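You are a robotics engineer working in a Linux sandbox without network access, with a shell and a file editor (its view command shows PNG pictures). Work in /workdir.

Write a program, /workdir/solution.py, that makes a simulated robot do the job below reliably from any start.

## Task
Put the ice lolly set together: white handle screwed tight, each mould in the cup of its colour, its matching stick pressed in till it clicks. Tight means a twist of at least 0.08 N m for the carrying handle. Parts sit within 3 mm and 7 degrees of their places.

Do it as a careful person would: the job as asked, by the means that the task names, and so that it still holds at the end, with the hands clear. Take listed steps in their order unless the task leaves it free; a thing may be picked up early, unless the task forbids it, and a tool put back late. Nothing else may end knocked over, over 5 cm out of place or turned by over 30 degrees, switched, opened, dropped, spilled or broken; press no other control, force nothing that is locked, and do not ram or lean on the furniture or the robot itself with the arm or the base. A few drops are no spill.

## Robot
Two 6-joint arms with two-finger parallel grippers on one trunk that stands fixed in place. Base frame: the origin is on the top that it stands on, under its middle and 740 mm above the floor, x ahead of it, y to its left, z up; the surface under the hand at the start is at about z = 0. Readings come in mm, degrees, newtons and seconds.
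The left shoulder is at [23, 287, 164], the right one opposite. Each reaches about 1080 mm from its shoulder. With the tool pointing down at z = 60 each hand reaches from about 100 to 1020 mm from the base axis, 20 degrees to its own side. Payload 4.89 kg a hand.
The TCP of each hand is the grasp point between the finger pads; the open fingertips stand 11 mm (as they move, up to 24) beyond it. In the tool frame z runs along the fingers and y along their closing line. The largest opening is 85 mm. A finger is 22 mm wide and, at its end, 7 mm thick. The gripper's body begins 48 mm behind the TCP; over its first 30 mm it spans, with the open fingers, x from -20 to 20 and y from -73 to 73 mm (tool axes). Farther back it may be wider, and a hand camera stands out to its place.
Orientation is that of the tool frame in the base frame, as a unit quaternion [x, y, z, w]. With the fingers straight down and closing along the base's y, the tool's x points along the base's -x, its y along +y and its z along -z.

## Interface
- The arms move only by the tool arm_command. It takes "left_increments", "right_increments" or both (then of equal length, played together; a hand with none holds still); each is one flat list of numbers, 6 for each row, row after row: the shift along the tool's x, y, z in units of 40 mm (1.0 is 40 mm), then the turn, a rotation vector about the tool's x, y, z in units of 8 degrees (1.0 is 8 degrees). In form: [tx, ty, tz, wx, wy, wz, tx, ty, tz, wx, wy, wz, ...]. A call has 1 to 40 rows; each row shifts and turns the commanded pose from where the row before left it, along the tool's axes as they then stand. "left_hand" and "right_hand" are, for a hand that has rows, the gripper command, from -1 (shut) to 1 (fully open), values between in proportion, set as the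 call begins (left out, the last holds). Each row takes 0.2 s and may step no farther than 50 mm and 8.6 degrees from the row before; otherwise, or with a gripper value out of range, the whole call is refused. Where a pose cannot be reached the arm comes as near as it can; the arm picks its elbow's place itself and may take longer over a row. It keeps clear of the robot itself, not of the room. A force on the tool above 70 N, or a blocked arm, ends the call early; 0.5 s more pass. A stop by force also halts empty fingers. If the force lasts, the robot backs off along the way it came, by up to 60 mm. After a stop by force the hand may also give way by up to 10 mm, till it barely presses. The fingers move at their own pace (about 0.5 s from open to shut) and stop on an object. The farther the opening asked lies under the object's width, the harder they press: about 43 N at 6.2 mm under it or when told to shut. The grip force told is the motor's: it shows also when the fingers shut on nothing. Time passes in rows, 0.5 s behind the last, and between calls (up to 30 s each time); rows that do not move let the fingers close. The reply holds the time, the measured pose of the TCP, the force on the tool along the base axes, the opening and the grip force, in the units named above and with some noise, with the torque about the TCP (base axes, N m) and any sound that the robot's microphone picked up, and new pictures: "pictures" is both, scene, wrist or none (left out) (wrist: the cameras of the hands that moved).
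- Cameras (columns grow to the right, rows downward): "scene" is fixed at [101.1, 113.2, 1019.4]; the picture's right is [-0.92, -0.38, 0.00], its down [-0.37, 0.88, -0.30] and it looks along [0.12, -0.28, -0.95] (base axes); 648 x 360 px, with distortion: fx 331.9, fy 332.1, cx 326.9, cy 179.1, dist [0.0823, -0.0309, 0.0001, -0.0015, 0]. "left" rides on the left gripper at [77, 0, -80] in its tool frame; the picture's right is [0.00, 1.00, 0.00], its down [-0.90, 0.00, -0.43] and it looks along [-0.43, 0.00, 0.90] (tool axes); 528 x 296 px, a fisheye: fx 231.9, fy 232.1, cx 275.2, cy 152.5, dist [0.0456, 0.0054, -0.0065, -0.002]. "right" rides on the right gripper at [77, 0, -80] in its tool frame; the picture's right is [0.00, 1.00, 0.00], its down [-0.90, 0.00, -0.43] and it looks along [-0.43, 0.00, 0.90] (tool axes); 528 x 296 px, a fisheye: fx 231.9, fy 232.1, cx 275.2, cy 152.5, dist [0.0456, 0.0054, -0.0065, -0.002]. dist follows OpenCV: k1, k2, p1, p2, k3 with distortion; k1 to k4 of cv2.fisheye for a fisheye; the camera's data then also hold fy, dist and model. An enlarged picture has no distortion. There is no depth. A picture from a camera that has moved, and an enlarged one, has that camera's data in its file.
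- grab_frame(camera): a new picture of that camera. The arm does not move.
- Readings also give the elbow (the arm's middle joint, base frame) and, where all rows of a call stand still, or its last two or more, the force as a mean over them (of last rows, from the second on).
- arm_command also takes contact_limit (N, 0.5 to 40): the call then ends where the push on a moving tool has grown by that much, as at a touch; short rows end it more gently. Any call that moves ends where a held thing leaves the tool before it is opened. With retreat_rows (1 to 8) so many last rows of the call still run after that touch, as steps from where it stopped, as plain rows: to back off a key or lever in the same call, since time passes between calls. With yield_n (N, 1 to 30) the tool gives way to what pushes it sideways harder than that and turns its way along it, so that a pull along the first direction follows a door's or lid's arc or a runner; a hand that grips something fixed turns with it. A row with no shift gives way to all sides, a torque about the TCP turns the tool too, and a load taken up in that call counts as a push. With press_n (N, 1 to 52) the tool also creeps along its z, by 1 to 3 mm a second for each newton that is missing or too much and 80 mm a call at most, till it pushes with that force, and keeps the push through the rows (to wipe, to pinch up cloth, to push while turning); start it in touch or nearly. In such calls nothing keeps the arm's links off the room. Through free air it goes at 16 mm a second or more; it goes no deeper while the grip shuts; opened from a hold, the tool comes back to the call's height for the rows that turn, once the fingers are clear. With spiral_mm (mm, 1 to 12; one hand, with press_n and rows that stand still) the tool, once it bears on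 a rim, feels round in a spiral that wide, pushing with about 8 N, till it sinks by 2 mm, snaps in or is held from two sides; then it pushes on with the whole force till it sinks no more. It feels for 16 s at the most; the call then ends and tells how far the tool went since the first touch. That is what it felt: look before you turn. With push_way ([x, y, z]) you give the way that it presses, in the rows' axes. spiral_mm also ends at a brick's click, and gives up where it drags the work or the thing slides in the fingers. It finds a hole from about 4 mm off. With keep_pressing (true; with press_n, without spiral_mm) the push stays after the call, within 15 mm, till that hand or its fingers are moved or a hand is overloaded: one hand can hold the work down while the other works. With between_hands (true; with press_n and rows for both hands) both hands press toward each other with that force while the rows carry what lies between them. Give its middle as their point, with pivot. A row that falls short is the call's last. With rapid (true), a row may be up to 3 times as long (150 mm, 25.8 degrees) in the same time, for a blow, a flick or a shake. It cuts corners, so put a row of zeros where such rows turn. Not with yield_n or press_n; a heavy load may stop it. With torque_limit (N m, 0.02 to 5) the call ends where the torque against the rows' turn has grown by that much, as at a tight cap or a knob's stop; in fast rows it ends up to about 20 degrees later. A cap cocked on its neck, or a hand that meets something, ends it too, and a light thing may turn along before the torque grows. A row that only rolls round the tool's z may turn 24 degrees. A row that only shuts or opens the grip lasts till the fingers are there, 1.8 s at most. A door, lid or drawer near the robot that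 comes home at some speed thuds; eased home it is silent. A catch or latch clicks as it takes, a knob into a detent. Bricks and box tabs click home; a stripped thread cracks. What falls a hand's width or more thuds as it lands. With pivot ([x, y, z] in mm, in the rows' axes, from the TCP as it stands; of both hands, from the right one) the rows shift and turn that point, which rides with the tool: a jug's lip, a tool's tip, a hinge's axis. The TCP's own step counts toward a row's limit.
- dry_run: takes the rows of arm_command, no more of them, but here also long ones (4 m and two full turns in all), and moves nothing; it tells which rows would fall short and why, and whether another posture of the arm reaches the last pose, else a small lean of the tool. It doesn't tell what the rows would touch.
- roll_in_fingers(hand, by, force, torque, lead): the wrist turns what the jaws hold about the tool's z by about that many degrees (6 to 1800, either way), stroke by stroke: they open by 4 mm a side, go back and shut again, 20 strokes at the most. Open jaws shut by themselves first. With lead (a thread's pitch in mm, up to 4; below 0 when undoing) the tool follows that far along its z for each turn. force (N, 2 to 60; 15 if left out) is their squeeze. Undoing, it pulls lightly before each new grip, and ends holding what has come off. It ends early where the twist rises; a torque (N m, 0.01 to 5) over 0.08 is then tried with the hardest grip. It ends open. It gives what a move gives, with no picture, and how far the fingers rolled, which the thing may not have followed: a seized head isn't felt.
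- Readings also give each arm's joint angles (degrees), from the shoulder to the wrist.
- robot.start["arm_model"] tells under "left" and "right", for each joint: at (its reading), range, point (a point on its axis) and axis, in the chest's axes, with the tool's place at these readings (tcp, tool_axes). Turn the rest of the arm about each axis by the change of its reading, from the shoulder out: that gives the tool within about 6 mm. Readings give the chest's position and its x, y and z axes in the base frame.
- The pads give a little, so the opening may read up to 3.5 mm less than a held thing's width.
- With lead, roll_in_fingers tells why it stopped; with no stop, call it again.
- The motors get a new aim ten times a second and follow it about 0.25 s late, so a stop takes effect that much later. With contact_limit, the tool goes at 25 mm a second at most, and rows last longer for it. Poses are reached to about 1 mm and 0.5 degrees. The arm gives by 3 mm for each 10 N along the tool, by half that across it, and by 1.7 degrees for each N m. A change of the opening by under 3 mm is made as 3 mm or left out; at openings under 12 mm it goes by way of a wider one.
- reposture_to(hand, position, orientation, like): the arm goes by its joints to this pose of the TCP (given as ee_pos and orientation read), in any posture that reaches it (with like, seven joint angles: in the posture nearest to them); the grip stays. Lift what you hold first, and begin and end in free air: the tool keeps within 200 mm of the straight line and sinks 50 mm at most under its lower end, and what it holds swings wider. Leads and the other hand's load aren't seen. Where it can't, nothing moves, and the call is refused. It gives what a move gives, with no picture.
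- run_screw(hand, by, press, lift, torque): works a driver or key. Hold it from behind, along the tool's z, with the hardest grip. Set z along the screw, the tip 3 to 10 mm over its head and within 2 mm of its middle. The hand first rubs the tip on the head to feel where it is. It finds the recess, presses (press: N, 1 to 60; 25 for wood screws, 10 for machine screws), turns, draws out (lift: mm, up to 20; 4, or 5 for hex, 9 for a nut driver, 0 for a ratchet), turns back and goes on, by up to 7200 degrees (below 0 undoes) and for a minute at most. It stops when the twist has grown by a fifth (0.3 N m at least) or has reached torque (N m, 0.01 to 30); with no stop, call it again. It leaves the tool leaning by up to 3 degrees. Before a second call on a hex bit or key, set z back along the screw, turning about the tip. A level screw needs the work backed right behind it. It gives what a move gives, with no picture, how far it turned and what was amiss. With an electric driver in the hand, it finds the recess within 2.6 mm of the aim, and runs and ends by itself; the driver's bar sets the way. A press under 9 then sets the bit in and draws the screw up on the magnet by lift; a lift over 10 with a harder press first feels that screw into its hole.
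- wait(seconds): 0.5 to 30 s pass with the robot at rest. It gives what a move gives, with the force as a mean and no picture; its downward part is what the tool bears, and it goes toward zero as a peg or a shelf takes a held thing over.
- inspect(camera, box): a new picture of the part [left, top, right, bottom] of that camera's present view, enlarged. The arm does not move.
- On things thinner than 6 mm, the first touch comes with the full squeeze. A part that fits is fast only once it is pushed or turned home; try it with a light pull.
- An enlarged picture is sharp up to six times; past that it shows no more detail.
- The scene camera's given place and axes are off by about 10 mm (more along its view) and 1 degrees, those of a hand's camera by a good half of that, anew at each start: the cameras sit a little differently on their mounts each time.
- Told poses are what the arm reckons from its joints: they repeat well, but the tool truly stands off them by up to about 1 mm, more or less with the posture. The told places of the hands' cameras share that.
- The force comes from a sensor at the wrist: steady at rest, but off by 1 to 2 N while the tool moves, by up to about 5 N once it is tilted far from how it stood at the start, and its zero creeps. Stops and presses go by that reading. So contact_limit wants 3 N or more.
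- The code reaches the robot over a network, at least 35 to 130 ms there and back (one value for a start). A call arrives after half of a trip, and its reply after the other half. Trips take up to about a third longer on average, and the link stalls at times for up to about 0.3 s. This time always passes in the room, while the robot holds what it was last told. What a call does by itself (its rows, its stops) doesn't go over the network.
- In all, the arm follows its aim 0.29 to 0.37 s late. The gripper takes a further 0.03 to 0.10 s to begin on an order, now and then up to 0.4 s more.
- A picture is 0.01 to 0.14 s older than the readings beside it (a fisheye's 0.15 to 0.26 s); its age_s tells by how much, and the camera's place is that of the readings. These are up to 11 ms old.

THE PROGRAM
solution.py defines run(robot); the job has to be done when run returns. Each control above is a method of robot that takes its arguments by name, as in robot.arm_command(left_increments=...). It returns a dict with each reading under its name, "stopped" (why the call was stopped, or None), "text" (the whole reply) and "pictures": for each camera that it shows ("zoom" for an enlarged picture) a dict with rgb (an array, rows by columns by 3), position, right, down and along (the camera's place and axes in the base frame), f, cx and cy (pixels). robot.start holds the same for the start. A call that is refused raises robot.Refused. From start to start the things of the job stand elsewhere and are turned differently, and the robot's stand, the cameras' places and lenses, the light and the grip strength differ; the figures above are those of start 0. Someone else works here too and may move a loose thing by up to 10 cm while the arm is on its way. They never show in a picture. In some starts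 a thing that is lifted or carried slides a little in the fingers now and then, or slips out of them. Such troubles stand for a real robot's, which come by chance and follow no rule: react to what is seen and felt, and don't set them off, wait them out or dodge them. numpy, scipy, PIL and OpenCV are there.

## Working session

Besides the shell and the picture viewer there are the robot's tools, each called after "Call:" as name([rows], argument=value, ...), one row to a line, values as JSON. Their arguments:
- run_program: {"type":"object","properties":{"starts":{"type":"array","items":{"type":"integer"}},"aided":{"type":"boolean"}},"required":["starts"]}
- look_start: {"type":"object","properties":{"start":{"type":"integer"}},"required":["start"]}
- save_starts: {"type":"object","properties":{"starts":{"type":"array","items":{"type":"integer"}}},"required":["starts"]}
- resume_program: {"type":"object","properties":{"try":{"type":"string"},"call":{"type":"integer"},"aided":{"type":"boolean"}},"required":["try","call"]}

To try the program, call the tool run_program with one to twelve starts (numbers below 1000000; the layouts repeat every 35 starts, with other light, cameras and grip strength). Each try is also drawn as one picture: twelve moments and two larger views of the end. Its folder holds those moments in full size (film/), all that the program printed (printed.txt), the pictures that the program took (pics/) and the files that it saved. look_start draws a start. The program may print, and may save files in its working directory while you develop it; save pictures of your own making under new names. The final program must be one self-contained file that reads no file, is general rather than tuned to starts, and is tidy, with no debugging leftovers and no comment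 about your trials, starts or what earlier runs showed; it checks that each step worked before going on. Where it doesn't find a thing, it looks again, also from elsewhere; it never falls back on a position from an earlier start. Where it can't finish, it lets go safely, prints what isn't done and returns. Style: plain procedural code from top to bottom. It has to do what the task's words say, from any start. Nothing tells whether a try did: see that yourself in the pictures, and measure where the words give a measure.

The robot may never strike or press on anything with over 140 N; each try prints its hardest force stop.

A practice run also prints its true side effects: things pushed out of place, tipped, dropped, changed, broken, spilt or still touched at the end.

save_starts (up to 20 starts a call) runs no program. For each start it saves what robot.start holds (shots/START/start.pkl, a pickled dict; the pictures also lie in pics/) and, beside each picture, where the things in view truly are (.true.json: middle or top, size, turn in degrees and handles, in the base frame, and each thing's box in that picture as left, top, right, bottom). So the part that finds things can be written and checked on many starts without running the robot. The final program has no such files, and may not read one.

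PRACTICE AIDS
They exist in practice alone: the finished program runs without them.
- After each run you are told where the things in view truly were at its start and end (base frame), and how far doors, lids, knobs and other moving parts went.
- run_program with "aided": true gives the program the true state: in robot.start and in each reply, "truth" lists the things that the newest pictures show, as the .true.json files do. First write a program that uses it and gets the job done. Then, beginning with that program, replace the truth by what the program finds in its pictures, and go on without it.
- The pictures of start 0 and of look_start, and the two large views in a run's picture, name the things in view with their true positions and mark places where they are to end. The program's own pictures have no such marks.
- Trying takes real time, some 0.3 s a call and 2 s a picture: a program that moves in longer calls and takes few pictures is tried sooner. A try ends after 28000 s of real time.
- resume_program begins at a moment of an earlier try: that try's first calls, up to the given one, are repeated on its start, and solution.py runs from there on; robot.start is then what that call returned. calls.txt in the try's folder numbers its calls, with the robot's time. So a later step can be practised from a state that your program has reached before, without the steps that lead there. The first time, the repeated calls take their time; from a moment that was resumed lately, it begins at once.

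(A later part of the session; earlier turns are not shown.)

Call:
run_program(starts=[272,274,278,280,282,289,292,294,296,299,301,305], aided=true)

```text
start 272: the program ran to its end; ended at 909 s after 475 calls; force stops 0; side effects: none; picture: runs/040_start272/film.png
truly, at the start (base frame, mm): lolly stand middle [300.0, 15.0, 19.0], turned -90.0 degrees; yellow lolly mould middle [170.0, 185.0, 41.0], turned 25.0 degrees; green lolly mould middle [362.0, 240.0, 41.0], turned 4.0 degrees; orange lolly mould middle [199.0, 299.0, 41.0], turned 120.0 degrees; pink lolly mould middle [264.0, 183.0, 41.0], turned -67.0 degrees; blue lolly mould middle [1.0, 175.0, 41.0], turned 12.0 degrees; purple lolly mould middle [153.0, -49.0, 41.0], turned 45.0 degrees; carrying handle middle [476.0, 204.0, 16.0], turned -88.0 degrees; yellow lolly stick middle [453.0, -92.0, 24.0], turned -94.0 degrees; green lolly stick middle [477.0, -235.0, 24.0], turned -90.0 degrees; orange lolly stick middle [428.0, 34.0, 24.0], turned 97.0 degrees; pink lolly stick middle [398.0, -257.0, 57.0], turned -88.0 degrees; blue lolly stick middle [143.0, -172.0, 24.0], turned 37.0 degrees; purple lolly stick middle [404.0, -348.0, 24.0], turned -63.0 degrees; leaflet middle [609.0, 15.0, 133.0], turned -90.0 degrees; stick holder middle [325.0, -224.0, 31.0], turned -88.0 degrees
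truly, at the end (base frame, mm): lolly stand middle [300.0, 16.0, 19.0], turned -92.0 degrees; yellow lolly mould middle [298.0, -45.0, 49.0], turned 178.0 degrees; green lolly mould middle [351.0, -15.0, 49.0], turned -141.0 degrees; orange lolly mould middle [353.0, 44.0, 49.0], turned 65.0 degrees; pink lolly mould middle [302.0, 76.0, 49.0], turned -62.0 degrees; blue lolly mould middle [249.0, 47.0, 49.0], turned 132.0 degrees; purple lolly mould middle [246.0, -12.0, 49.0], turned -150.0 degrees; carrying handle middle [300.0, 16.0, 86.0], turned 118.0 degrees; yellow lolly stick middle [298.0, -45.0, 85.0], turned 88.0 degrees; green lolly stick middle [351.0, -15.0, 85.0], turned 89.0 degrees; orange lolly stick middle [353.0, 44.0, 85.0], turned 89.0 degrees; pink lolly stick middle [302.0, 76.0, 85.0], turned 89.0 degrees; blue lolly stick middle [249.0, 47.0, 85.0], turned -91.0 degrees; purple lolly stick middle [246.0, -12.0, 85.0], turned -91.0 degrees; stick holder middle [325.0, -224.0, 31.0], turned -88.0 degrees; small lemon half middle [350.0, 410.0, 18.0], turned -90.0 degrees
yellow mould: the left hand did not arrive (stopped in row 15 (left hand): the held thing left the tool; the commanded pose is now the measured one)
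The set is put together.
calls 475 t 909.0 real 1998

start 274: the program ran to its end; ended at 834 s after 430 calls; force stops 0; side effects: none; picture: runs/040_start274/film.png
truly, at the start (base frame, mm): lolly stand middle [244.0, 5.0, 19.0], turned -48.0 degrees; yellow lolly mould middle [225.0, 256.0, 41.0], turned 92.0 degrees; green lolly mould middle [250.0, 383.0, 41.0], turned 171.0 degrees; orange lolly mould middle [77.0, 101.0, 41.0], turned 34.0 degrees; pink lolly mould middle [404.0, 232.0, 41.0], turned 124.0 degrees; blue lolly mould middle [439.0, 117.0, 41.0], turned 109.0 degrees; purple lolly mould middle [298.0, 216.0, 41.0], turned 134.0 degrees; carrying handle middle [451.0, -61.0, 15.0], turned 39.0 degrees; yellow lolly stick middle [253.0, -313.0, 24.0], turned 71.0 degrees; green lolly stick middle [238.0, -236.0, 57.0], turned -90.0 degrees; orange lolly stick middle [466.0, -238.0, 23.0], turned 130.0 degrees; pink lolly stick middle [399.0, 22.0, 23.0], turned 135.0 degrees; blue lolly stick middle [151.0, -226.0, 23.0], turned -149.0 degrees; purple lolly stick middle [404.0, -310.0, 24.0], turned 128.0 degrees; leaflet middle [609.0, 15.0, 133.0], turned -90.0 degrees; stick holder middle [310.0, -200.0, 31.0], turned -90.0 degrees
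truly, at the end (base frame, mm): lolly stand middle [244.0, 5.0, 19.0], turned -49.0 degrees; yellow lolly mould middle [282.0, -40.0, 49.0], turned 165.0 degrees; green lolly mould middle [303.0, 17.0, 49.0], turned -66.0 degrees; orange lolly mould middle [264.0, 62.0, 49.0], turned -38.0 degrees; pink lolly mould middle [205.0, 50.0, 49.0], turned 48.0 degrees; blue lolly mould middle [185.0, -7.0, 49.0], turned 116.0 degrees; purple lolly mould middle [224.0, -52.0, 49.0], turned 174.0 degrees; carrying handle middle [244.0, 5.0, 86.0], turned -72.0 degrees; yellow lolly stick middle [282.0, -40.0, 85.0], turned 130.0 degrees; green lolly stick middle [303.0, 17.0, 85.0], turned -49.0 degrees; orange lolly stick middle [264.0, 62.0, 85.0], turned 130.0 degrees; pink lolly stick middle [205.0, 50.0, 85.0], turned 130.0 degrees; blue lolly stick middle [185.0, -7.0, 85.0], turned 131.0 degrees; purple lolly stick middle [224.0, -52.0, 85.0], turned -49.0 degrees; stick holder middle [310.0, -200.0, 31.0], turned -90.0 degrees; small lemon half middle [350.0, 410.0, 18.0], turned -90.0 degrees
The set is put together.
calls 430 t 833.9 real 1718

start 278: the program ran to its end; ended at 852 s after 438 calls; force stops 0; side effects: none; picture: runs/040_start278/film.png
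truly, at the start (base frame, mm): lolly stand middle [206.0, -101.0, 19.0], turned -166.0 degrees; yellow lolly mould middle [355.0, 109.0, 41.0], turned -93.0 degrees; green lolly mould middle [458.0, 24.0, 41.0], turned -110.0 degrees; orange lolly mould middle [413.0, 126.0, 41.0], turned 10.0 degrees; pink lolly mould middle [456.0, -55.0, 41.0], turned -100.0 degrees; blue lolly mould middle [391.0, 228.0, 41.0], turned -59.0 degrees; purple lolly mould middle [67.0, 82.0, 41.0], turned 48.0 degrees; carrying handle middle [430.0, -166.0, 16.0], turned -40.0 degrees; yellow lolly stick middle [451.0, -374.0, 24.0], turned 85.0 degrees; green lolly stick middle [124.0, -276.0, 24.0], turned 139.0 degrees; orange lolly stick middle [331.0, -409.0, 24.0], turned -17.0 degrees; pink lolly stick middle [240.0, -418.0, 23.0], turned 14.0 degrees; blue lolly stick middle [310.0, -336.0, 57.0], turned -90.0 degrees; purple lolly stick middle [371.0, -34.0, 23.0], turned -136.0 degrees; leaflet middle [609.0, -85.0, 133.0], turned -90.0 degrees; stick holder middle [310.0, -300.0, 31.0], turned -90.0 degrees
truly, at the end (base frame, mm): lolly stand middle [207.0, -101.0, 19.0], turned -168.0 degrees; yellow lolly mould middle [148.0, -113.0, 49.0], turned 110.0 degrees; green lolly mould middle [189.0, -159.0, 49.0], turned 56.0 degrees; orange lolly mould middle [246.0, -146.0, 49.0], turned -22.0 degrees; pink lolly mould middle [266.0, -89.0, 49.0], turned -171.0 degrees; blue lolly mould middle [226.0, -45.0, 49.0], turned 10.0 degrees; purple lolly mould middle [166.0, -56.0, 49.0], turned -179.0 degrees; carrying handle middle [207.0, -101.0, 86.0], turned 12.0 degrees; yellow lolly stick middle [148.0, -113.0, 85.0], turned 12.0 degrees; green lolly stick middle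 [189.0, -159.0, 85.0], turned 12.0 degrees; orange lolly stick middle [246.0, -146.0, 85.0], turned 12.0 degrees; pink lolly stick middle [266.0, -89.0, 85.0], turned -168.0 degrees; blue lolly stick middle [226.0, -45.0, 85.0], turned -168.0 degrees; purple lolly stick middle [166.0, -56.0, 85.0], turned -168.0 degrees; stick holder middle [310.0, -300.0, 31.0], turned -90.0 degrees; small lemon half middle [350.0, 310.0, 18.0], turned -90.0 degrees
The set is put together.
calls 438 t 852.1 real 1700

start 280: the program ran to its end; ended at 1112 s after 558 calls; force stops 0; side effects: none; picture: runs/040_start280/film.png
truly, at the start (base frame, mm): lolly stand middle [277.0, -111.0, 19.0], turned -87.0 degrees; yellow lolly mould middle [343.0, 61.0, 41.0], turned -66.0 degrees; green lolly mould middle [125.0, -188.0, 41.0], turned -98.0 degrees; orange lolly mould middle [303.0, 170.0, 41.0], turned 74.0 degrees; pink lolly mould middle [148.0, 122.0, 41.0], turned 82.0 degrees; blue lolly mould middle [140.0, -70.0, 41.0], turned -138.0 degrees; purple lolly mould middle [484.0, 144.0, 41.0], turned -77.0 degrees; carrying handle middle [440.0, 30.0, 16.0], turned 50.0 degrees; yellow lolly stick middle [474.0, -272.0, 24.0], turned 23.0 degrees; green lolly stick middle [147.0, -256.0, 24.0], turned 178.0 degrees; orange lolly stick middle [399.0, -465.0, 24.0], turned 100.0 degrees; pink lolly stick middle [246.0, -461.0, 24.0], turned 168.0 degrees; blue lolly stick middle [466.0, -128.0, 24.0], turned -102.0 degrees; purple lolly stick middle [486.0, -368.0, 24.0], turned 2.0 degrees; leaflet middle [613.0, -135.0, 133.0], turned -90.0 degrees; small lemon half middle [350.0, 260.0, 18.0], turned -90.0 degrees
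truly, at the end (base frame, mm): lolly stand middle [278.0, -111.0, 19.0], turned -87.0 degrees; yellow lolly mould middle [281.0, -170.0, 49.0], turned -10.0 degrees; green lolly mould middle [332.0, -138.0, 49.0], turned -15.0 degrees; orange lolly mould middle [329.0, -79.0, 49.0], turned -98.0 degrees; pink lolly mould middle [274.0, -51.0, 49.0], turned -5.0 degrees; blue lolly mould middle [224.0, -83.0, 49.0], turned 110.0 degrees; purple lolly mould middle [227.0, -144.0, 49.0], turned 171.0 degrees; carrying handle middle [278.0, -111.0, 86.0], turned -86.0 degrees; yellow lolly stick middle [281.0, -170.0, 85.0], turned 93.0 degrees; green lolly stick middle [332.0, -138.0, 85.0], turned 93.0 degrees; orange lolly stick middle [329.0, -79.0, 85.0], turned 93.0 degrees; pink lolly stick middle [274.0, -51.0, 85.0], turned -87.0 degrees; blue lolly stick middle [224.0, -83.0, 85.0], turned -87.0 degrees; purple lolly stick middle [227.0, -144.0, 85.0], turned -87.0 degrees; stick holder middle [314.0, -350.0, 31.0], turned -90.0 degrees; pulp strainer middle [405.0, 375.0, 15.0], turned -90.0 degrees
purple mould: the left hand did not arrive (stopped in row 19 (left hand): the held thing left the tool; the commanded pose is now the measured one)
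blue stick: the right hand did not arrive (stopped in row 5 (right hand): the held thing left the tool; the commanded pose is now the measured one)
The set is put together.
calls 558 t 1111.7 real 2227

start 282: the program ran to its end; ended at 1032 s after 508 calls; force stops 0; side effects: none; picture: runs/040_start282/film.png
truly, at the start (base frame, mm): lolly stand middle [240.0, 0.0, 19.0], turned -97.0 degrees; yellow lolly mould middle [168.0, 181.0, 41.0], turned -137.0 degrees; green lolly mould middle [367.0, 307.0, 41.0], turned 135.0 degrees; orange lolly mould middle [95.0, 74.0, 41.0], turned -55.0 degrees; pink lolly mould middle [251.0, 240.0, 41.0], turned -88.0 degrees; blue lolly mould middle [183.0, 301.0, 41.0], turned 122.0 degrees; purple lolly mould middle [386.0, 189.0, 41.0], turned 67.0 degrees; carrying handle middle [303.0, 176.0, 16.0], turned 34.0 degrees; yellow lolly stick middle [332.0, -164.0, 57.0], turned -90.0 degrees; green lolly stick middle [231.0, -328.0, 24.0], turned -77.0 degrees; orange lolly stick middle [328.0, -318.0, 24.0], turned 99.0 degrees; pink lolly stick middle [420.0, -176.0, 21.0], turned 108.0 degrees; blue lolly stick middle [84.0, -207.0, 23.0], turned 80.0 degrees; purple lolly stick middle [418.0, -29.0, 23.0], turned 105.0 degrees; leaflet middle [559.0, 15.0, 133.0], turned -90.0 degrees; stick holder middle [260.0, -200.0, 31.0], turned -90.0 degrees
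truly, at the end (base frame, mm): lolly stand middle [240.0, 0.0, 19.0], turned -97.0 degrees; yellow lolly mould middle [232.0, -60.0, 49.0], turned 41.0 degrees; green lolly mould middle [288.0, -36.0, 49.0], turned 8.0 degrees; orange lolly mould middle [295.0, 23.0, 49.0], turned -47.0 degrees; pink lolly mould middle [247.0, 59.0, 49.0], turned -61.0 degrees; blue lolly mould middle [192.0, 36.0, 49.0], turned -36.0 degrees; purple lolly mould middle [184.0, -24.0, 49.0], turned -142.0 degrees; carrying handle middle [240.0, 0.0, 86.0], turned -166.0 degrees; yellow lolly stick middle [232.0, -60.0, 85.0], turned -96.0 degrees; green lolly stick middle [288.0, -36.0, 85.0], turned 83.0 degrees; orange lolly stick middle [295.0, 23.0, 85.0], turned -97.0 degrees; pink lolly stick middle [247.0, 59.0, 85.0], turned -97.0 degrees; blue lolly stick middle [192.0, 36.0, 85.0], turned 84.0 degrees; purple lolly stick middle [184.0, -24.0, 85.0], turned 83.0 degrees; small lemon half middle [300.0, 410.0, 18.0], turned -90.0 degrees; stick holder middle [260.0, -200.0, 31.0], turned -90.0 degrees
yellow mould: the left hand did not arrive (stopped in row 18 (left hand): the held thing left the tool; the commanded pose is now the measured one)
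blue stick: the blue stick has to be taken anew
The set is put together.
calls 508 t 1031.5 real 2203

start 289: the program ran to its end; ended at 839 s after 445 calls; force stops 0; side effects: none; picture: runs/040_start289/film.png
truly, at the start (base frame, mm): lolly stand middle [205.0, -2.0, 19.0], turned 86.0 degrees; yellow lolly mould middle [428.0, 179.0, 41.0], turned -103.0 degrees; green lolly mould middle [317.0, 132.0, 41.0], turned 164.0 degrees; orange lolly mould middle [164.0, 228.0, 41.0], turned -89.0 degrees; pink lolly mould middle [253.0, 173.0, 41.0], turned -19.0 degrees; blue lolly mould middle [453.0, -7.0, 41.0], turned -104.0 degrees; purple lolly mould middle [270.0, 252.0, 41.0], turned 64.0 degrees; carrying handle middle [458.0, -141.0, 16.0], turned -127.0 degrees; yellow lolly stick middle [469.0, -216.0, 24.0], turned 1.0 degrees; green lolly stick middle [372.0, 25.0, 24.0], turned 117.0 degrees; orange lolly stick middle [365.0, -98.0, 24.0], turned 157.0 degrees; pink lolly stick middle [260.0, -374.0, 23.0], turned -78.0 degrees; blue lolly stick middle [343.0, -406.0, 24.0], turned -92.0 degrees; purple lolly stick middle [447.0, -372.0, 24.0], turned -88.0 degrees; leaflet middle [609.0, -35.0, 133.0], turned -90.0 degrees; stick holder middle [310.0, -250.0, 31.0], turned -90.0 degrees
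truly, at the end (base frame, mm): lolly stand middle [204.0, -2.0, 19.0], turned 86.0 degrees; yellow lolly mould middle [208.0, 58.0, 49.0], turned -164.0 degrees; green lolly mould middle [154.0, 31.0, 49.0], turned -164.0 degrees; orange lolly mould middle [150.0, -29.0, 49.0], turned 32.0 degrees; pink lolly mould middle [201.0, -63.0, 49.0], turned 143.0 degrees; blue lolly mould middle [254.0, -36.0, 49.0], turned 16.0 degrees; purple lolly mould middle [258.0, 24.0, 49.0], turned -53.0 degrees; carrying handle middle [204.0, -2.0, 86.0], turned -168.0 degrees; yellow lolly stick middle [208.0, 58.0, 85.0], turned -94.0 degrees; green lolly stick middle [154.0, 31.0, 85.0], turned -94.0 degrees; orange lolly stick middle [150.0, -29.0, 85.0], turned -93.0 degrees; pink lolly stick middle [201.0, -63.0, 85.0], turned 86.0 degrees; blue lolly stick middle [254.0, -36.0, 85.0], turned -93.0 degrees; purple lolly stick middle [258.0, 24.0, 85.0], turned 86.0 degrees; stick holder middle [310.0, -250.0, 31.0], turned -90.0 degrees; small lemon half middle [350.0, 360.0, 18.0], turned -90.0 degrees
The set is put together.
calls 445 t 839.0 real 1715

start 292: the program ran to its end; ended at 952 s after 471 calls; force stops 0; side effects: none; picture: runs/040_start292/film.png
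truly, at the start (base frame, mm): lolly stand middle [232.0, -6.0, 19.0], turned -89.0 degrees; yellow lolly mould middle [249.0, 311.0, 41.0], turned 64.0 degrees; green lolly mould middle [278.0, 154.0, 41.0], turned -35.0 degrees; orange lolly mould middle [80.0, 195.0, 41.0], turned 45.0 degrees; pink lolly mould middle [346.0, 200.0, 41.0], turned 125.0 degrees; blue lolly mould middle [182.0, 224.0, 41.0], turned -23.0 degrees; purple lolly mould middle [427.0, 290.0, 41.0], turned 6.0 degrees; carrying handle middle [383.0, -58.0, 16.0], turned -89.0 degrees; yellow lolly stick middle [70.0, -187.0, 24.0], turned -135.0 degrees; green lolly stick middle [404.0, -276.0, 24.0], turned -165.0 degrees; orange lolly stick middle [91.0, -263.0, 24.0], turned 120.0 degrees; pink lolly stick middle [271.0, -342.0, 24.0], turned -61.0 degrees; blue lolly stick middle [185.0, -327.0, 23.0], turned -148.0 degrees; purple lolly stick middle [188.0, -164.0, 57.0], turned -90.0 degrees; leaflet middle [553.0, -32.0, 133.0], turned -88.0 degrees; stick holder middle [260.0, -200.0, 31.0], turned -90.0 degrees
truly, at the end (base frame, mm): lolly stand middle [231.0, -6.0, 19.0], turned -88.0 degrees; yellow lolly mould middle [234.0, -66.0, 49.0], turned 20.0 degrees; green lolly mould middle [284.0, -35.0, 49.0], turned 27.0 degrees; orange lolly mould middle [283.0, 26.0, 49.0], turned -163.0 degrees; pink lolly mould middle [229.0, 54.0, 49.0], turned -49.0 degrees; blue lolly mould middle [178.0, 23.0, 49.0], turned -133.0 degrees; purple lolly mould middle [180.0, -37.0, 49.0], turned -81.0 degrees; carrying handle middle [231.0, -6.0, 86.0], turned 167.0 degrees; yellow lolly stick middle [234.0, -66.0, 85.0], turned -88.0 degrees; green lolly stick middle [284.0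, -35.0, 85.0], turned -88.0 degrees; orange lolly stick middle [283.0, 26.0, 85.0], turned -88.0 degrees; pink lolly stick middle [229.0, 54.0, 85.0], turned 91.0 degrees; blue lolly stick middle [178.0, 23.0, 85.0], turned 92.0 degrees; purple lolly stick middle [180.0, -37.0, 85.0], turned -67.0 degrees; small lemon half middle [300.0, 410.0, 18.0], turned -90.0 degrees; stick holder middle [260.0, -200.0, 31.0], turned -90.0 degrees
orange stick: the orange stick has to be taken anew
The set is put together.
calls 471 t 951.9 real 2030

start 294: the program ran to its end; ended at 909 s after 450 calls; force stops 0; side effects: none; picture: runs/040_start294/film.png
truly, at the start (base frame, mm): lolly stand middle [300.0, -35.0, 19.0], turned -90.0 degrees; yellow lolly mould middle [386.0, 244.0, 41.0], turned -88.0 degrees; green lolly mould middle [347.0, 161.0, 41.0], turned -128.0 degrees; orange lolly mould middle [451.0, 111.0, 41.0], turned -91.0 degrees; pink lolly mould middle [270.0, 98.0, 41.0], turned -171.0 degrees; blue lolly mould middle [262.0, 220.0, 41.0], turned -89.0 degrees; purple lolly mould middle [195.0, 119.0, 41.0], turned 63.0 degrees; carrying handle middle [483.0, -98.0, 15.0], turned -20.0 degrees; yellow lolly stick middle [148.0, -49.0, 24.0], turned 113.0 degrees; green lolly stick middle [213.0, -352.0, 24.0], turned 153.0 degrees; orange lolly stick middle [189.0, -145.0, 24.0], turned -12.0 degrees; pink lolly stick middle [355.0, -381.0, 24.0], turned 172.0 degrees; blue lolly stick middle [441.0, -29.0, 23.0], turned 71.0 degrees; purple lolly stick middle [152.0, -225.0, 24.0], turned 56.0 degrees; leaflet middle [613.0, 15.0, 133.0], turned -89.0 degrees; stick holder middle [310.0, -250.0, 31.0], turned -90.0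 degrees
truly, at the end (base frame, mm): lolly stand middle [300.0, -35.0, 19.0], turned -90.0 degrees; yellow lolly mould middle [299.0, -95.0, 49.0], turned -120.0 degrees; green lolly mould middle [352.0, -66.0, 49.0], turned -60.0 degrees; orange lolly mould middle [353.0, -6.0, 49.0], turned 40.0 degrees; pink lolly mould middle [300.0, 25.0, 49.0], turned 20.0 degrees; blue lolly mould middle [247.0, -5.0, 49.0], turned 150.0 degrees; purple lolly mould middle [247.0, -65.0, 49.0], turned 10.0 degrees; carrying handle middle [300.0, -35.0, 86.0], turned -179.0 degrees; yellow lolly stick middle [299.0, -95.0, 85.0], turned -90.0 degrees; green lolly stick middle [352.0, -66.0, 85.0], turned -90.0 degrees; orange lolly stick middle [353.0, -6.0, 85.0], turned -91.0 degrees; pink lolly stick middle [300.0, 25.0, 85.0], turned 90.0 degrees; blue lolly stick middle [247.0, -5.0, 85.0], turned 89.0 degrees; purple lolly stick middle [247.0, -65.0, 85.0], turned 90.0 degrees; stick holder middle [310.0, -250.0, 31.0], turned -90.0 degrees; small lemon half middle [350.0, 360.0, 18.0], turned -90.0 degrees
The set is put together.
calls 450 t 908.6 real 1886

start 296: the program ran to its end; ended at 1032 s after 503 calls; force stops 0; side effects: none; picture: runs/040_start296/film.png
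truly, at the start (base frame, mm): lolly stand middle [260.0, -37.0, 19.0], turned -167.0 degrees; yellow lolly mould middle [282.0, 150.0, 41.0], turned 142.0 degrees; green lolly mould middle [460.0, 121.0, 41.0], turned 163.0 degrees; orange lolly mould middle [487.0, 227.0, 41.0], turned -90.0 degrees; pink lolly mould middle [250.0, 252.0, 41.0], turned 84.0 degrees; blue lolly mould middle [352.0, 288.0, 41.0], turned 92.0 degrees; carrying handle middle [357.0, 163.0, 16.0], turned -90.0 degrees; yellow lolly stick middle [387.0, -240.0, 57.0], turned -90.0 degrees; green lolly stick middle [243.0, -311.0, 57.0], turned -90.0 degrees; orange lolly stick middle [163.0, -272.0, 24.0], turned -66.0 degrees; pink lolly stick middle [464.0, -354.0, 23.0], turned -154.0 degrees; blue lolly stick middle [448.0, -80.0, 24.0], turned 59.0 degrees; purple lolly stick middle [315.0, -360.0, 23.0], turned 123.0 degrees; leaflet middle [598.0, -56.0, 133.0], turned -90.0 degrees; stick holder middle [315.0, -275.0, 31.0], turned -90.0 degrees; small lemon half middle [350.0, 360.0, 18.0], turned -90.0 degrees
truly, at the end (base frame, mm): lolly stand middle [259.0, -38.0, 19.0], turned -167.0 degrees; yellow lolly mould middle [200.0, -52.0, 49.0], turned 34.0 degrees; green lolly mould middle [242.0, -96.0, 49.0], turned 112.0 degrees; orange lolly mould middle [300.0, -82.0, 49.0], turned -84.0 degrees; pink lolly mould middle [317.0, -24.0, 49.0], turned 153.0 degrees; blue lolly mould middle [277.0, 19.0, 49.0], turned -119.0 degrees; purple lolly mould middle [218.0, 5.0, 49.0], turned -21.0 degrees; carrying handle middle [259.0, -38.0, 86.0], turned -63.0 degrees; yellow lolly stick middle [200.0, -52.0, 85.0], turned -167.0 degrees; green lolly stick middle [242.0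, -96.0, 85.0], turned -167.0 degrees; orange lolly stick middle [300.0, -82.0, 85.0], turned 14.0 degrees; pink lolly stick middle [317.0, -24.0, 85.0], turned 13.0 degrees; blue lolly stick middle [277.0, 19.0, 85.0], turned 13.0 degrees; purple lolly stick middle [218.0, 5.0, 85.0], turned 14.0 degrees; stick holder middle [314.0, -273.0, 31.0], turned -89.0 degrees; small lemon half middle [350.0, 360.0, 18.0], turned -90.0 degrees
blue mould: the left hand did not arrive (stopped in row 10 (left hand): the held thing left the tool; the commanded pose is now the measured one)
orange stick: the orange stick has left the right hand
The set is put together.
calls 503 t 1032.0 real 2050

start 299: the program ran to its end; ended at 924 s after 478 calls; force stops 0; side effects: none; picture: runs/040_start299/film.png
truly, at the start (base frame, mm): lolly stand middle [329.0, -6.0, 19.0], turned -162.0 degrees; yellow lolly mould middle [398.0, 249.0, 41.0], turned -115.0 degrees; green lolly mould middle [14.0, 185.0, 41.0], turned -109.0 degrees; orange lolly mould middle [161.0, 204.0, 41.0], turned 147.0 degrees; pink lolly mould middle [160.0, 104.0, 41.0], turned 136.0 degrees; blue lolly mould middle [375.0, 167.0, 41.0], turned 6.0 degrees; purple lolly mould middle [236.0, 208.0, 41.0], turned 53.0 degrees; carrying handle middle [326.0, 293.0, 16.0], turned 102.0 degrees; yellow lolly stick middle [332.0, -164.0, 57.0], turned -90.0 degrees; green lolly stick middle [434.0, -236.0, 24.0], turned 87.0 degrees; orange lolly stick middle [116.0, -189.0, 24.0], turned 39.0 degrees; pink lolly stick middle [332.0, -236.0, 57.0], turned -90.0 degrees; blue lolly stick middle [225.0, -350.0, 23.0], turned -128.0 degrees; purple lolly stick middle [138.0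, -55.0, 23.0], turned 13.0 degrees; leaflet middle [561.0, 23.0, 133.0], turned -89.0 degrees; small lemon half middle [300.0, 410.0, 18.0], turned -90.0 degrees
truly, at the end (base frame, mm): lolly stand middle [329.0, -7.0, 19.0], turned -162.0 degrees; yellow lolly mould middle [271.0, -26.0, 49.0], turned -75.0 degrees; green lolly mould middle [317.0, -66.0, 49.0], turned 62.0 degrees; orange lolly mould middle [373.0, -48.0, 49.0], turned -24.0 degrees; pink lolly mould middle [386.0, 11.0, 49.0], turned 46.0 degrees; blue lolly mould middle [342.0, 52.0, 49.0], turned -41.0 degrees; purple lolly mould middle [285.0, 34.0, 49.0], turned 48.0 degrees; carrying handle middle [329.0, -7.0, 86.0], turned 123.0 degrees; yellow lolly stick middle [271.0, -26.0, 85.0], turned 17.0 degrees; green lolly stick middle [317.0, -66.0, 85.0], turned 18.0 degrees; orange lolly stick middle [373.0, -48.0, 85.0], turned 18.0 degrees; pink lolly stick middle [386.0, 11.0, 85.0], turned 176.0 degrees; blue lolly stick middle [342.0, 52.0, 85.0], turned -162.0 degrees; purple lolly stick middle [285.0, 34.0, 85.0], turned -162.0 degrees; small lemon half middle [300.0, 410.0, 18.0], turned -90.0 degrees; stick holder middle [260.0, -200.0, 31.0], turned -90.0 degrees
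white handle: the white handle has to be taken anew
The set is put together.
calls 478 t 924.3 real 1920

start 301: the program ran to its end; ended at 836 s after 447 calls; force stops 0; side effects: none; picture: runs/040_start301/film.png
truly, at the start (base frame, mm): lolly stand middle [285.0, 15.0, 19.0], turned -85.0 degrees; yellow lolly mould middle [468.0, 220.0, 41.0], turned -85.0 degrees; green lolly mould middle [429.0, -30.0, 41.0], turned 102.0 degrees; orange lolly mould middle [259.0, 240.0, 41.0], turned -144.0 degrees; pink lolly mould middle [145.0, 293.0, 41.0], turned -47.0 degrees; blue lolly mould middle [382.0, 332.0, 41.0], turned -124.0 degrees; purple lolly mould middle [107.0, 198.0, 41.0], turned -53.0 degrees; carrying handle middle [440.0, 73.0, 16.0], turned -124.0 degrees; yellow lolly stick middle [151.0, -230.0, 24.0], turned 66.0 degrees; green lolly stick middle [133.0, -147.0, 24.0], turned 143.0 degrees; orange lolly stick middle [239.0, -334.0, 24.0], turned -72.0 degrees; pink lolly stick middle [364.0, -316.0, 24.0], turned 76.0 degrees; blue lolly stick middle [469.0, -198.0, 23.0], turned 59.0 degrees; purple lolly stick middle [238.0, 167.0, 24.0], turned 162.0 degrees; leaflet middle [609.0, 15.0, 133.0], turned -90.0 degrees; stick holder middle [310.0, -200.0, 31.0], turned -90.0 degrees
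truly, at the end (base frame, mm): lolly stand middle [285.0, 17.0, 19.0], turned -86.0 degrees; yellow lolly mould middle [289.0, -43.0, 49.0], turned 1.0 degrees; green lolly mould middle [339.0, -9.0, 49.0], turned -127.0 degrees; orange lolly mould middle [335.0, 51.0, 49.0], turned 66.0 degrees; pink lolly mould middle [281.0, 76.0, 49.0], turned 122.0 degrees; blue lolly mould middle [231.0, 42.0, 49.0], turned -177.0 degrees; purple lolly mould middle [235.0, -17.0, 49.0], turned -18.0 degrees; carrying handle middle [285.0, 17.0, 86.0], turned 141.0 degrees; yellow lolly stick middle [289.0, -43.0, 85.0], turned 94.0 degrees; green lolly stick middle [339.0, -9.0, 85.0], turned 94.0 degrees; orange lolly stick middle [335.0, 51.0, 85.0], turned 94.0 degrees; pink lolly stick middle [281.0, 76.0, 85.0], turned -86.0 degrees; blue lolly stick middle [231.0, 42.0, 85.0], turned -86.0 degrees; purple lolly stick middle [235.0, -17.0, 85.0], turned -86.0 degrees; stick holder middle [310.0, -200.0, 31.0], turned -90.0 degrees; small lemon half middle [350.0, 410.0, 18.0], turned -90.0 degrees
The set is put together.
calls 447 t 836.4 real 1738

start 305: the program ran to its end; ended at 1032 s after 501 calls; force stops 0; side effects: none; picture: runs/040_start305/film.png
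truly, at the start (base frame, mm): lolly stand middle [250.0, 15.0, 19.0], turned -90.0 degrees; yellow lolly mould middle [241.0, 271.0, 41.0], turned 95.0 degrees; green lolly mould middle [222.0, 360.0, 41.0], turned 122.0 degrees; orange lolly mould middle [404.0, 228.0, 41.0], turned 70.0 degrees; purple lolly mould middle [377.0, 150.0, 41.0], turned -146.0 degrees; carrying handle middle [391.0, 9.0, 16.0], turned 70.0 degrees; yellow lolly stick middle [146.0, -297.0, 24.0], turned -174.0 degrees; green lolly stick middle [249.0, -265.0, 24.0], turned 62.0 degrees; orange lolly stick middle [236.0, 160.0, 24.0], turned 65.0 degrees; pink lolly stick middle [414.0, -91.0, 23.0], turned 61.0 degrees; blue lolly stick middle [247.0, -207.0, 57.0], turned -93.0 degrees; purple lolly stick middle [360.0, -283.0, 24.0], turned 52.0 degrees; leaflet middle [559.0, 28.0, 133.0], turned -93.0 degrees; stick holder middle [249.0, -171.0, 31.0], turned -93.0 degrees; small lemon half middle [300.0, 410.0, 18.0], turned -90.0 degrees
truly, at the end (base frame, mm): lolly stand middle [249.0, 16.0, 19.0], turned -89.0 degrees; yellow lolly mould middle [251.0, -44.0, 49.0], turned 48.0 degrees; green lolly mould middle [302.0, -14.0, 49.0], turned 128.0 degrees; orange lolly mould middle [301.0, 47.0, 49.0], turned 161.0 degrees; pink lolly mould middle [249.0, 76.0, 49.0], turned 45.0 degrees; blue lolly mould middle [197.0, 45.0, 49.0], turned -100.0 degrees; purple lolly mould middle [198.0, -14.0, 49.0], turned 113.0 degrees; carrying handle middle [249.0, 16.0, 86.0], turned 0.0 degrees; yellow lolly stick middle [251.0, -44.0, 85.0], turned 91.0 degrees; green lolly stick middle [302.0, -14.0, 85.0], turned 90.0 degrees; orange lolly stick middle [301.0, 47.0, 85.0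], turned 90.0 degrees; pink lolly stick middle [249.0, 76.0, 85.0], turned 91.0 degrees; blue lolly stick middle [197.0, 45.0, 85.0], turned 91.0 degrees; purple lolly stick middle [198.0, -14.0, 85.0], turned 91.0 degrees; small lemon half middle [300.0, 410.0, 18.0], turned -90.0 degrees; stick holder middle [249.0, -171.0, 31.0], turned -93.0 degrees
blue mould: the left hand did not arrive (stopped in row 4 (left hand): the held thing left the tool; the commanded pose is now the measured one)
green stick: the green stick has left the right hand
The set is put together.
calls 501 t 1031.7 real 2100
```

```bash
cd /workdir && cp solution_040.py solution.py; echo "leant: $(cat runs/040_*/log.txt | grep -c leant)"; grep leant runs/040_*/log.txt | sed -E "s/ T\[[^]]*\]//" | cut -c1-260; cat runs/040_*/log.txt | grep -oE "\[['\"].*" | sed -E 's/[0-9.]+/N/g' | cut -c1-110 | sort | uniq -c | sort -rn | head -14; for r in runs/040_*; do echo -n "${r: -3}:$(grep -c 'heard: snap' $r/log.txt) "; done; echo; grep -h "spiral" runs/040_*/log.txt | sed -E "s/ T\[[^]]*\]//" | cut -c1-230 | head
```

```text
leant: 0
    167 ['every row is in reach']
     70 ["stopped in row N (left hand): the force on the tool changed by as much as was asked; the commanded pose now 
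     61 ['heard: snap', "stopped in row N (left hand): the force on the tool changed by as much as was asked; the comm
     17 ["stopped in row N (right hand): the force on the tool changed by as much as was asked; the commanded pose now
     11 ['heard: snap', "stopped in row N (right hand): the force on the tool changed by as much as was asked; the com
      7 ['stopped in row N (left hand): the torque grew by the amount asked; the commanded pose is now the measured on
      7 ["right hand would fall short: row N (row N: the arm would meet the robot's body; short by N mm and N degrees;
      5 ['stopped in row N (right hand): the torque grew by the amount asked; the commanded pose is now the measured o
      3 ['stopped in row N (left hand): the held thing left the tool; the commanded pose is now the measured one']
      2 ['stopped in row N (right hand): the held thing left the tool; the commanded pose is now the measured one']
      2 ['heard: thud', 'stopped in row N (left hand): the held thing left the tool; the commanded pose is now the mea
      2 ["right hand would fall short: row N, N (row N: the arm would meet the robot's body; short by N mm and N degre
      1 ['heard: thud', 'stopped in row N (right hand): the held thing left the tool; the commanded pose is now the me
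272:6 274:6 278:6 280:6 282:6 289:6 292:6 294:6 296:6 299:6 301:6 305:6 
```

```bash
cd /workdir && diff solution_036.py solution.py; python -m pyflakes solution.py 2>&1 | head; grep -n -i -E "truth|open\(|pickle|debug|start [0-9]|trial" solution.py
```

```text
35,37c35,38
<     "leaflet": [(0, 328, 0, 0, 4, 210, 4, 0)],
<     "room": [(0, 100, 48, 48, 0, 0, 0, 0), (100, 1000, 32, 32, 0, 0, -15, 0),       # the robot's camera post
<              (0, 270, 0, 0, 150, 300, 610, 660), (0, 150, 0, 0, 250, 300, 450, 730)],  # the next work place
---
>     "leaflet": [(0, 308, 0, 15, 4, 210, 4, 0)],   # with a margin toward its top
>     "post": [(0, 100, 48, 48, 0, 0, 0, 0), (100, 1000, 32, 32, 0, 0, -15, 0)],   # of the robot's head camera
>     "neighbour": [(0, 150, 0, 0, 250, 300, -50, 320), (0, 90, 0, 0, 120, 300, 110, 300),   # the next work place, from
>                   (90, 180, 0, 0, 95, 300, 135, 300), (180, 270, 0, 0, 70, 300, 160, 300)],   # its leaflet's corner
40a42
> LEAFLET_LEAN = 30               # from upright, away from the robot
743c745,746
<     """Finds what the arms have to keep clear of: the stick holder, the leaflet and the wall by the table's edge."""
---
>     """Finds what the arms have to keep clear of: the stick holder, the leaflet, the walls behind it and by the table's
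>     edge, and the next work place, which begins where the bare table beside the leaflet ends."""
750c753
<     pattern += [("table", 0.73 * z, side * (210 + 6 * sign), z, sign)
---
>     pattern += [("table", z * np.tan(np.radians(LEAFLET_LEAN)), side * (210 + 6 * sign), z, sign)
754c757
<         things["leaflet"] = leaflet @ turn(y=36)
---
>         things["leaflet"] = leaflet @ turn(y=LEAFLET_LEAN)
757,758c760,765
<     if score > 0.3 and edge[1, 3] < -500:
<         things["walls"] = shift(things["walls"][0, 3], edge[1, 3] - 7)
---
>     side = edge[1, 3] - 7 if score > 0.3 and edge[1, 3] < -500 else things["walls"][1, 3]
>     things["walls"] = shift(things["leaflet"][0, 3] + 215, side)
>     beside = np.dstack(np.mgrid[20:111:10, 220:620:4, 0:1][..., 0]) + things["leaflet"][:3, 3]
>     bare = np.cumsum(evidence(views, "table", beside).mean(axis=0))
>     if bare.max() > 5:
>         things["neighbour"] = shift(things["leaflet"][0, 3], beside[0, bare.argmax(), 1] - 10)
771c778
<     volume *= np.all([distance_to(name, things[name], grid) > 4 for name in ("stand", "room")], axis=0)
---
>     volume *= np.all([distance_to(name, things[name], grid) > 4 for name in ("stand", "post", "neighbour")], axis=0)
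1518c1525,1526
<     things.update(room=np.eye(4), walls=shift(760, -535), leaflet=shift(455) @ turn(y=36))
---
>     things.update(post=np.eye(4), neighbour=shift(455, 360), walls=shift(670, -535),
>                   leaflet=shift(455) @ turn(y=LEAFLET_LEAN))
python3.13: No module named pyflakes
```

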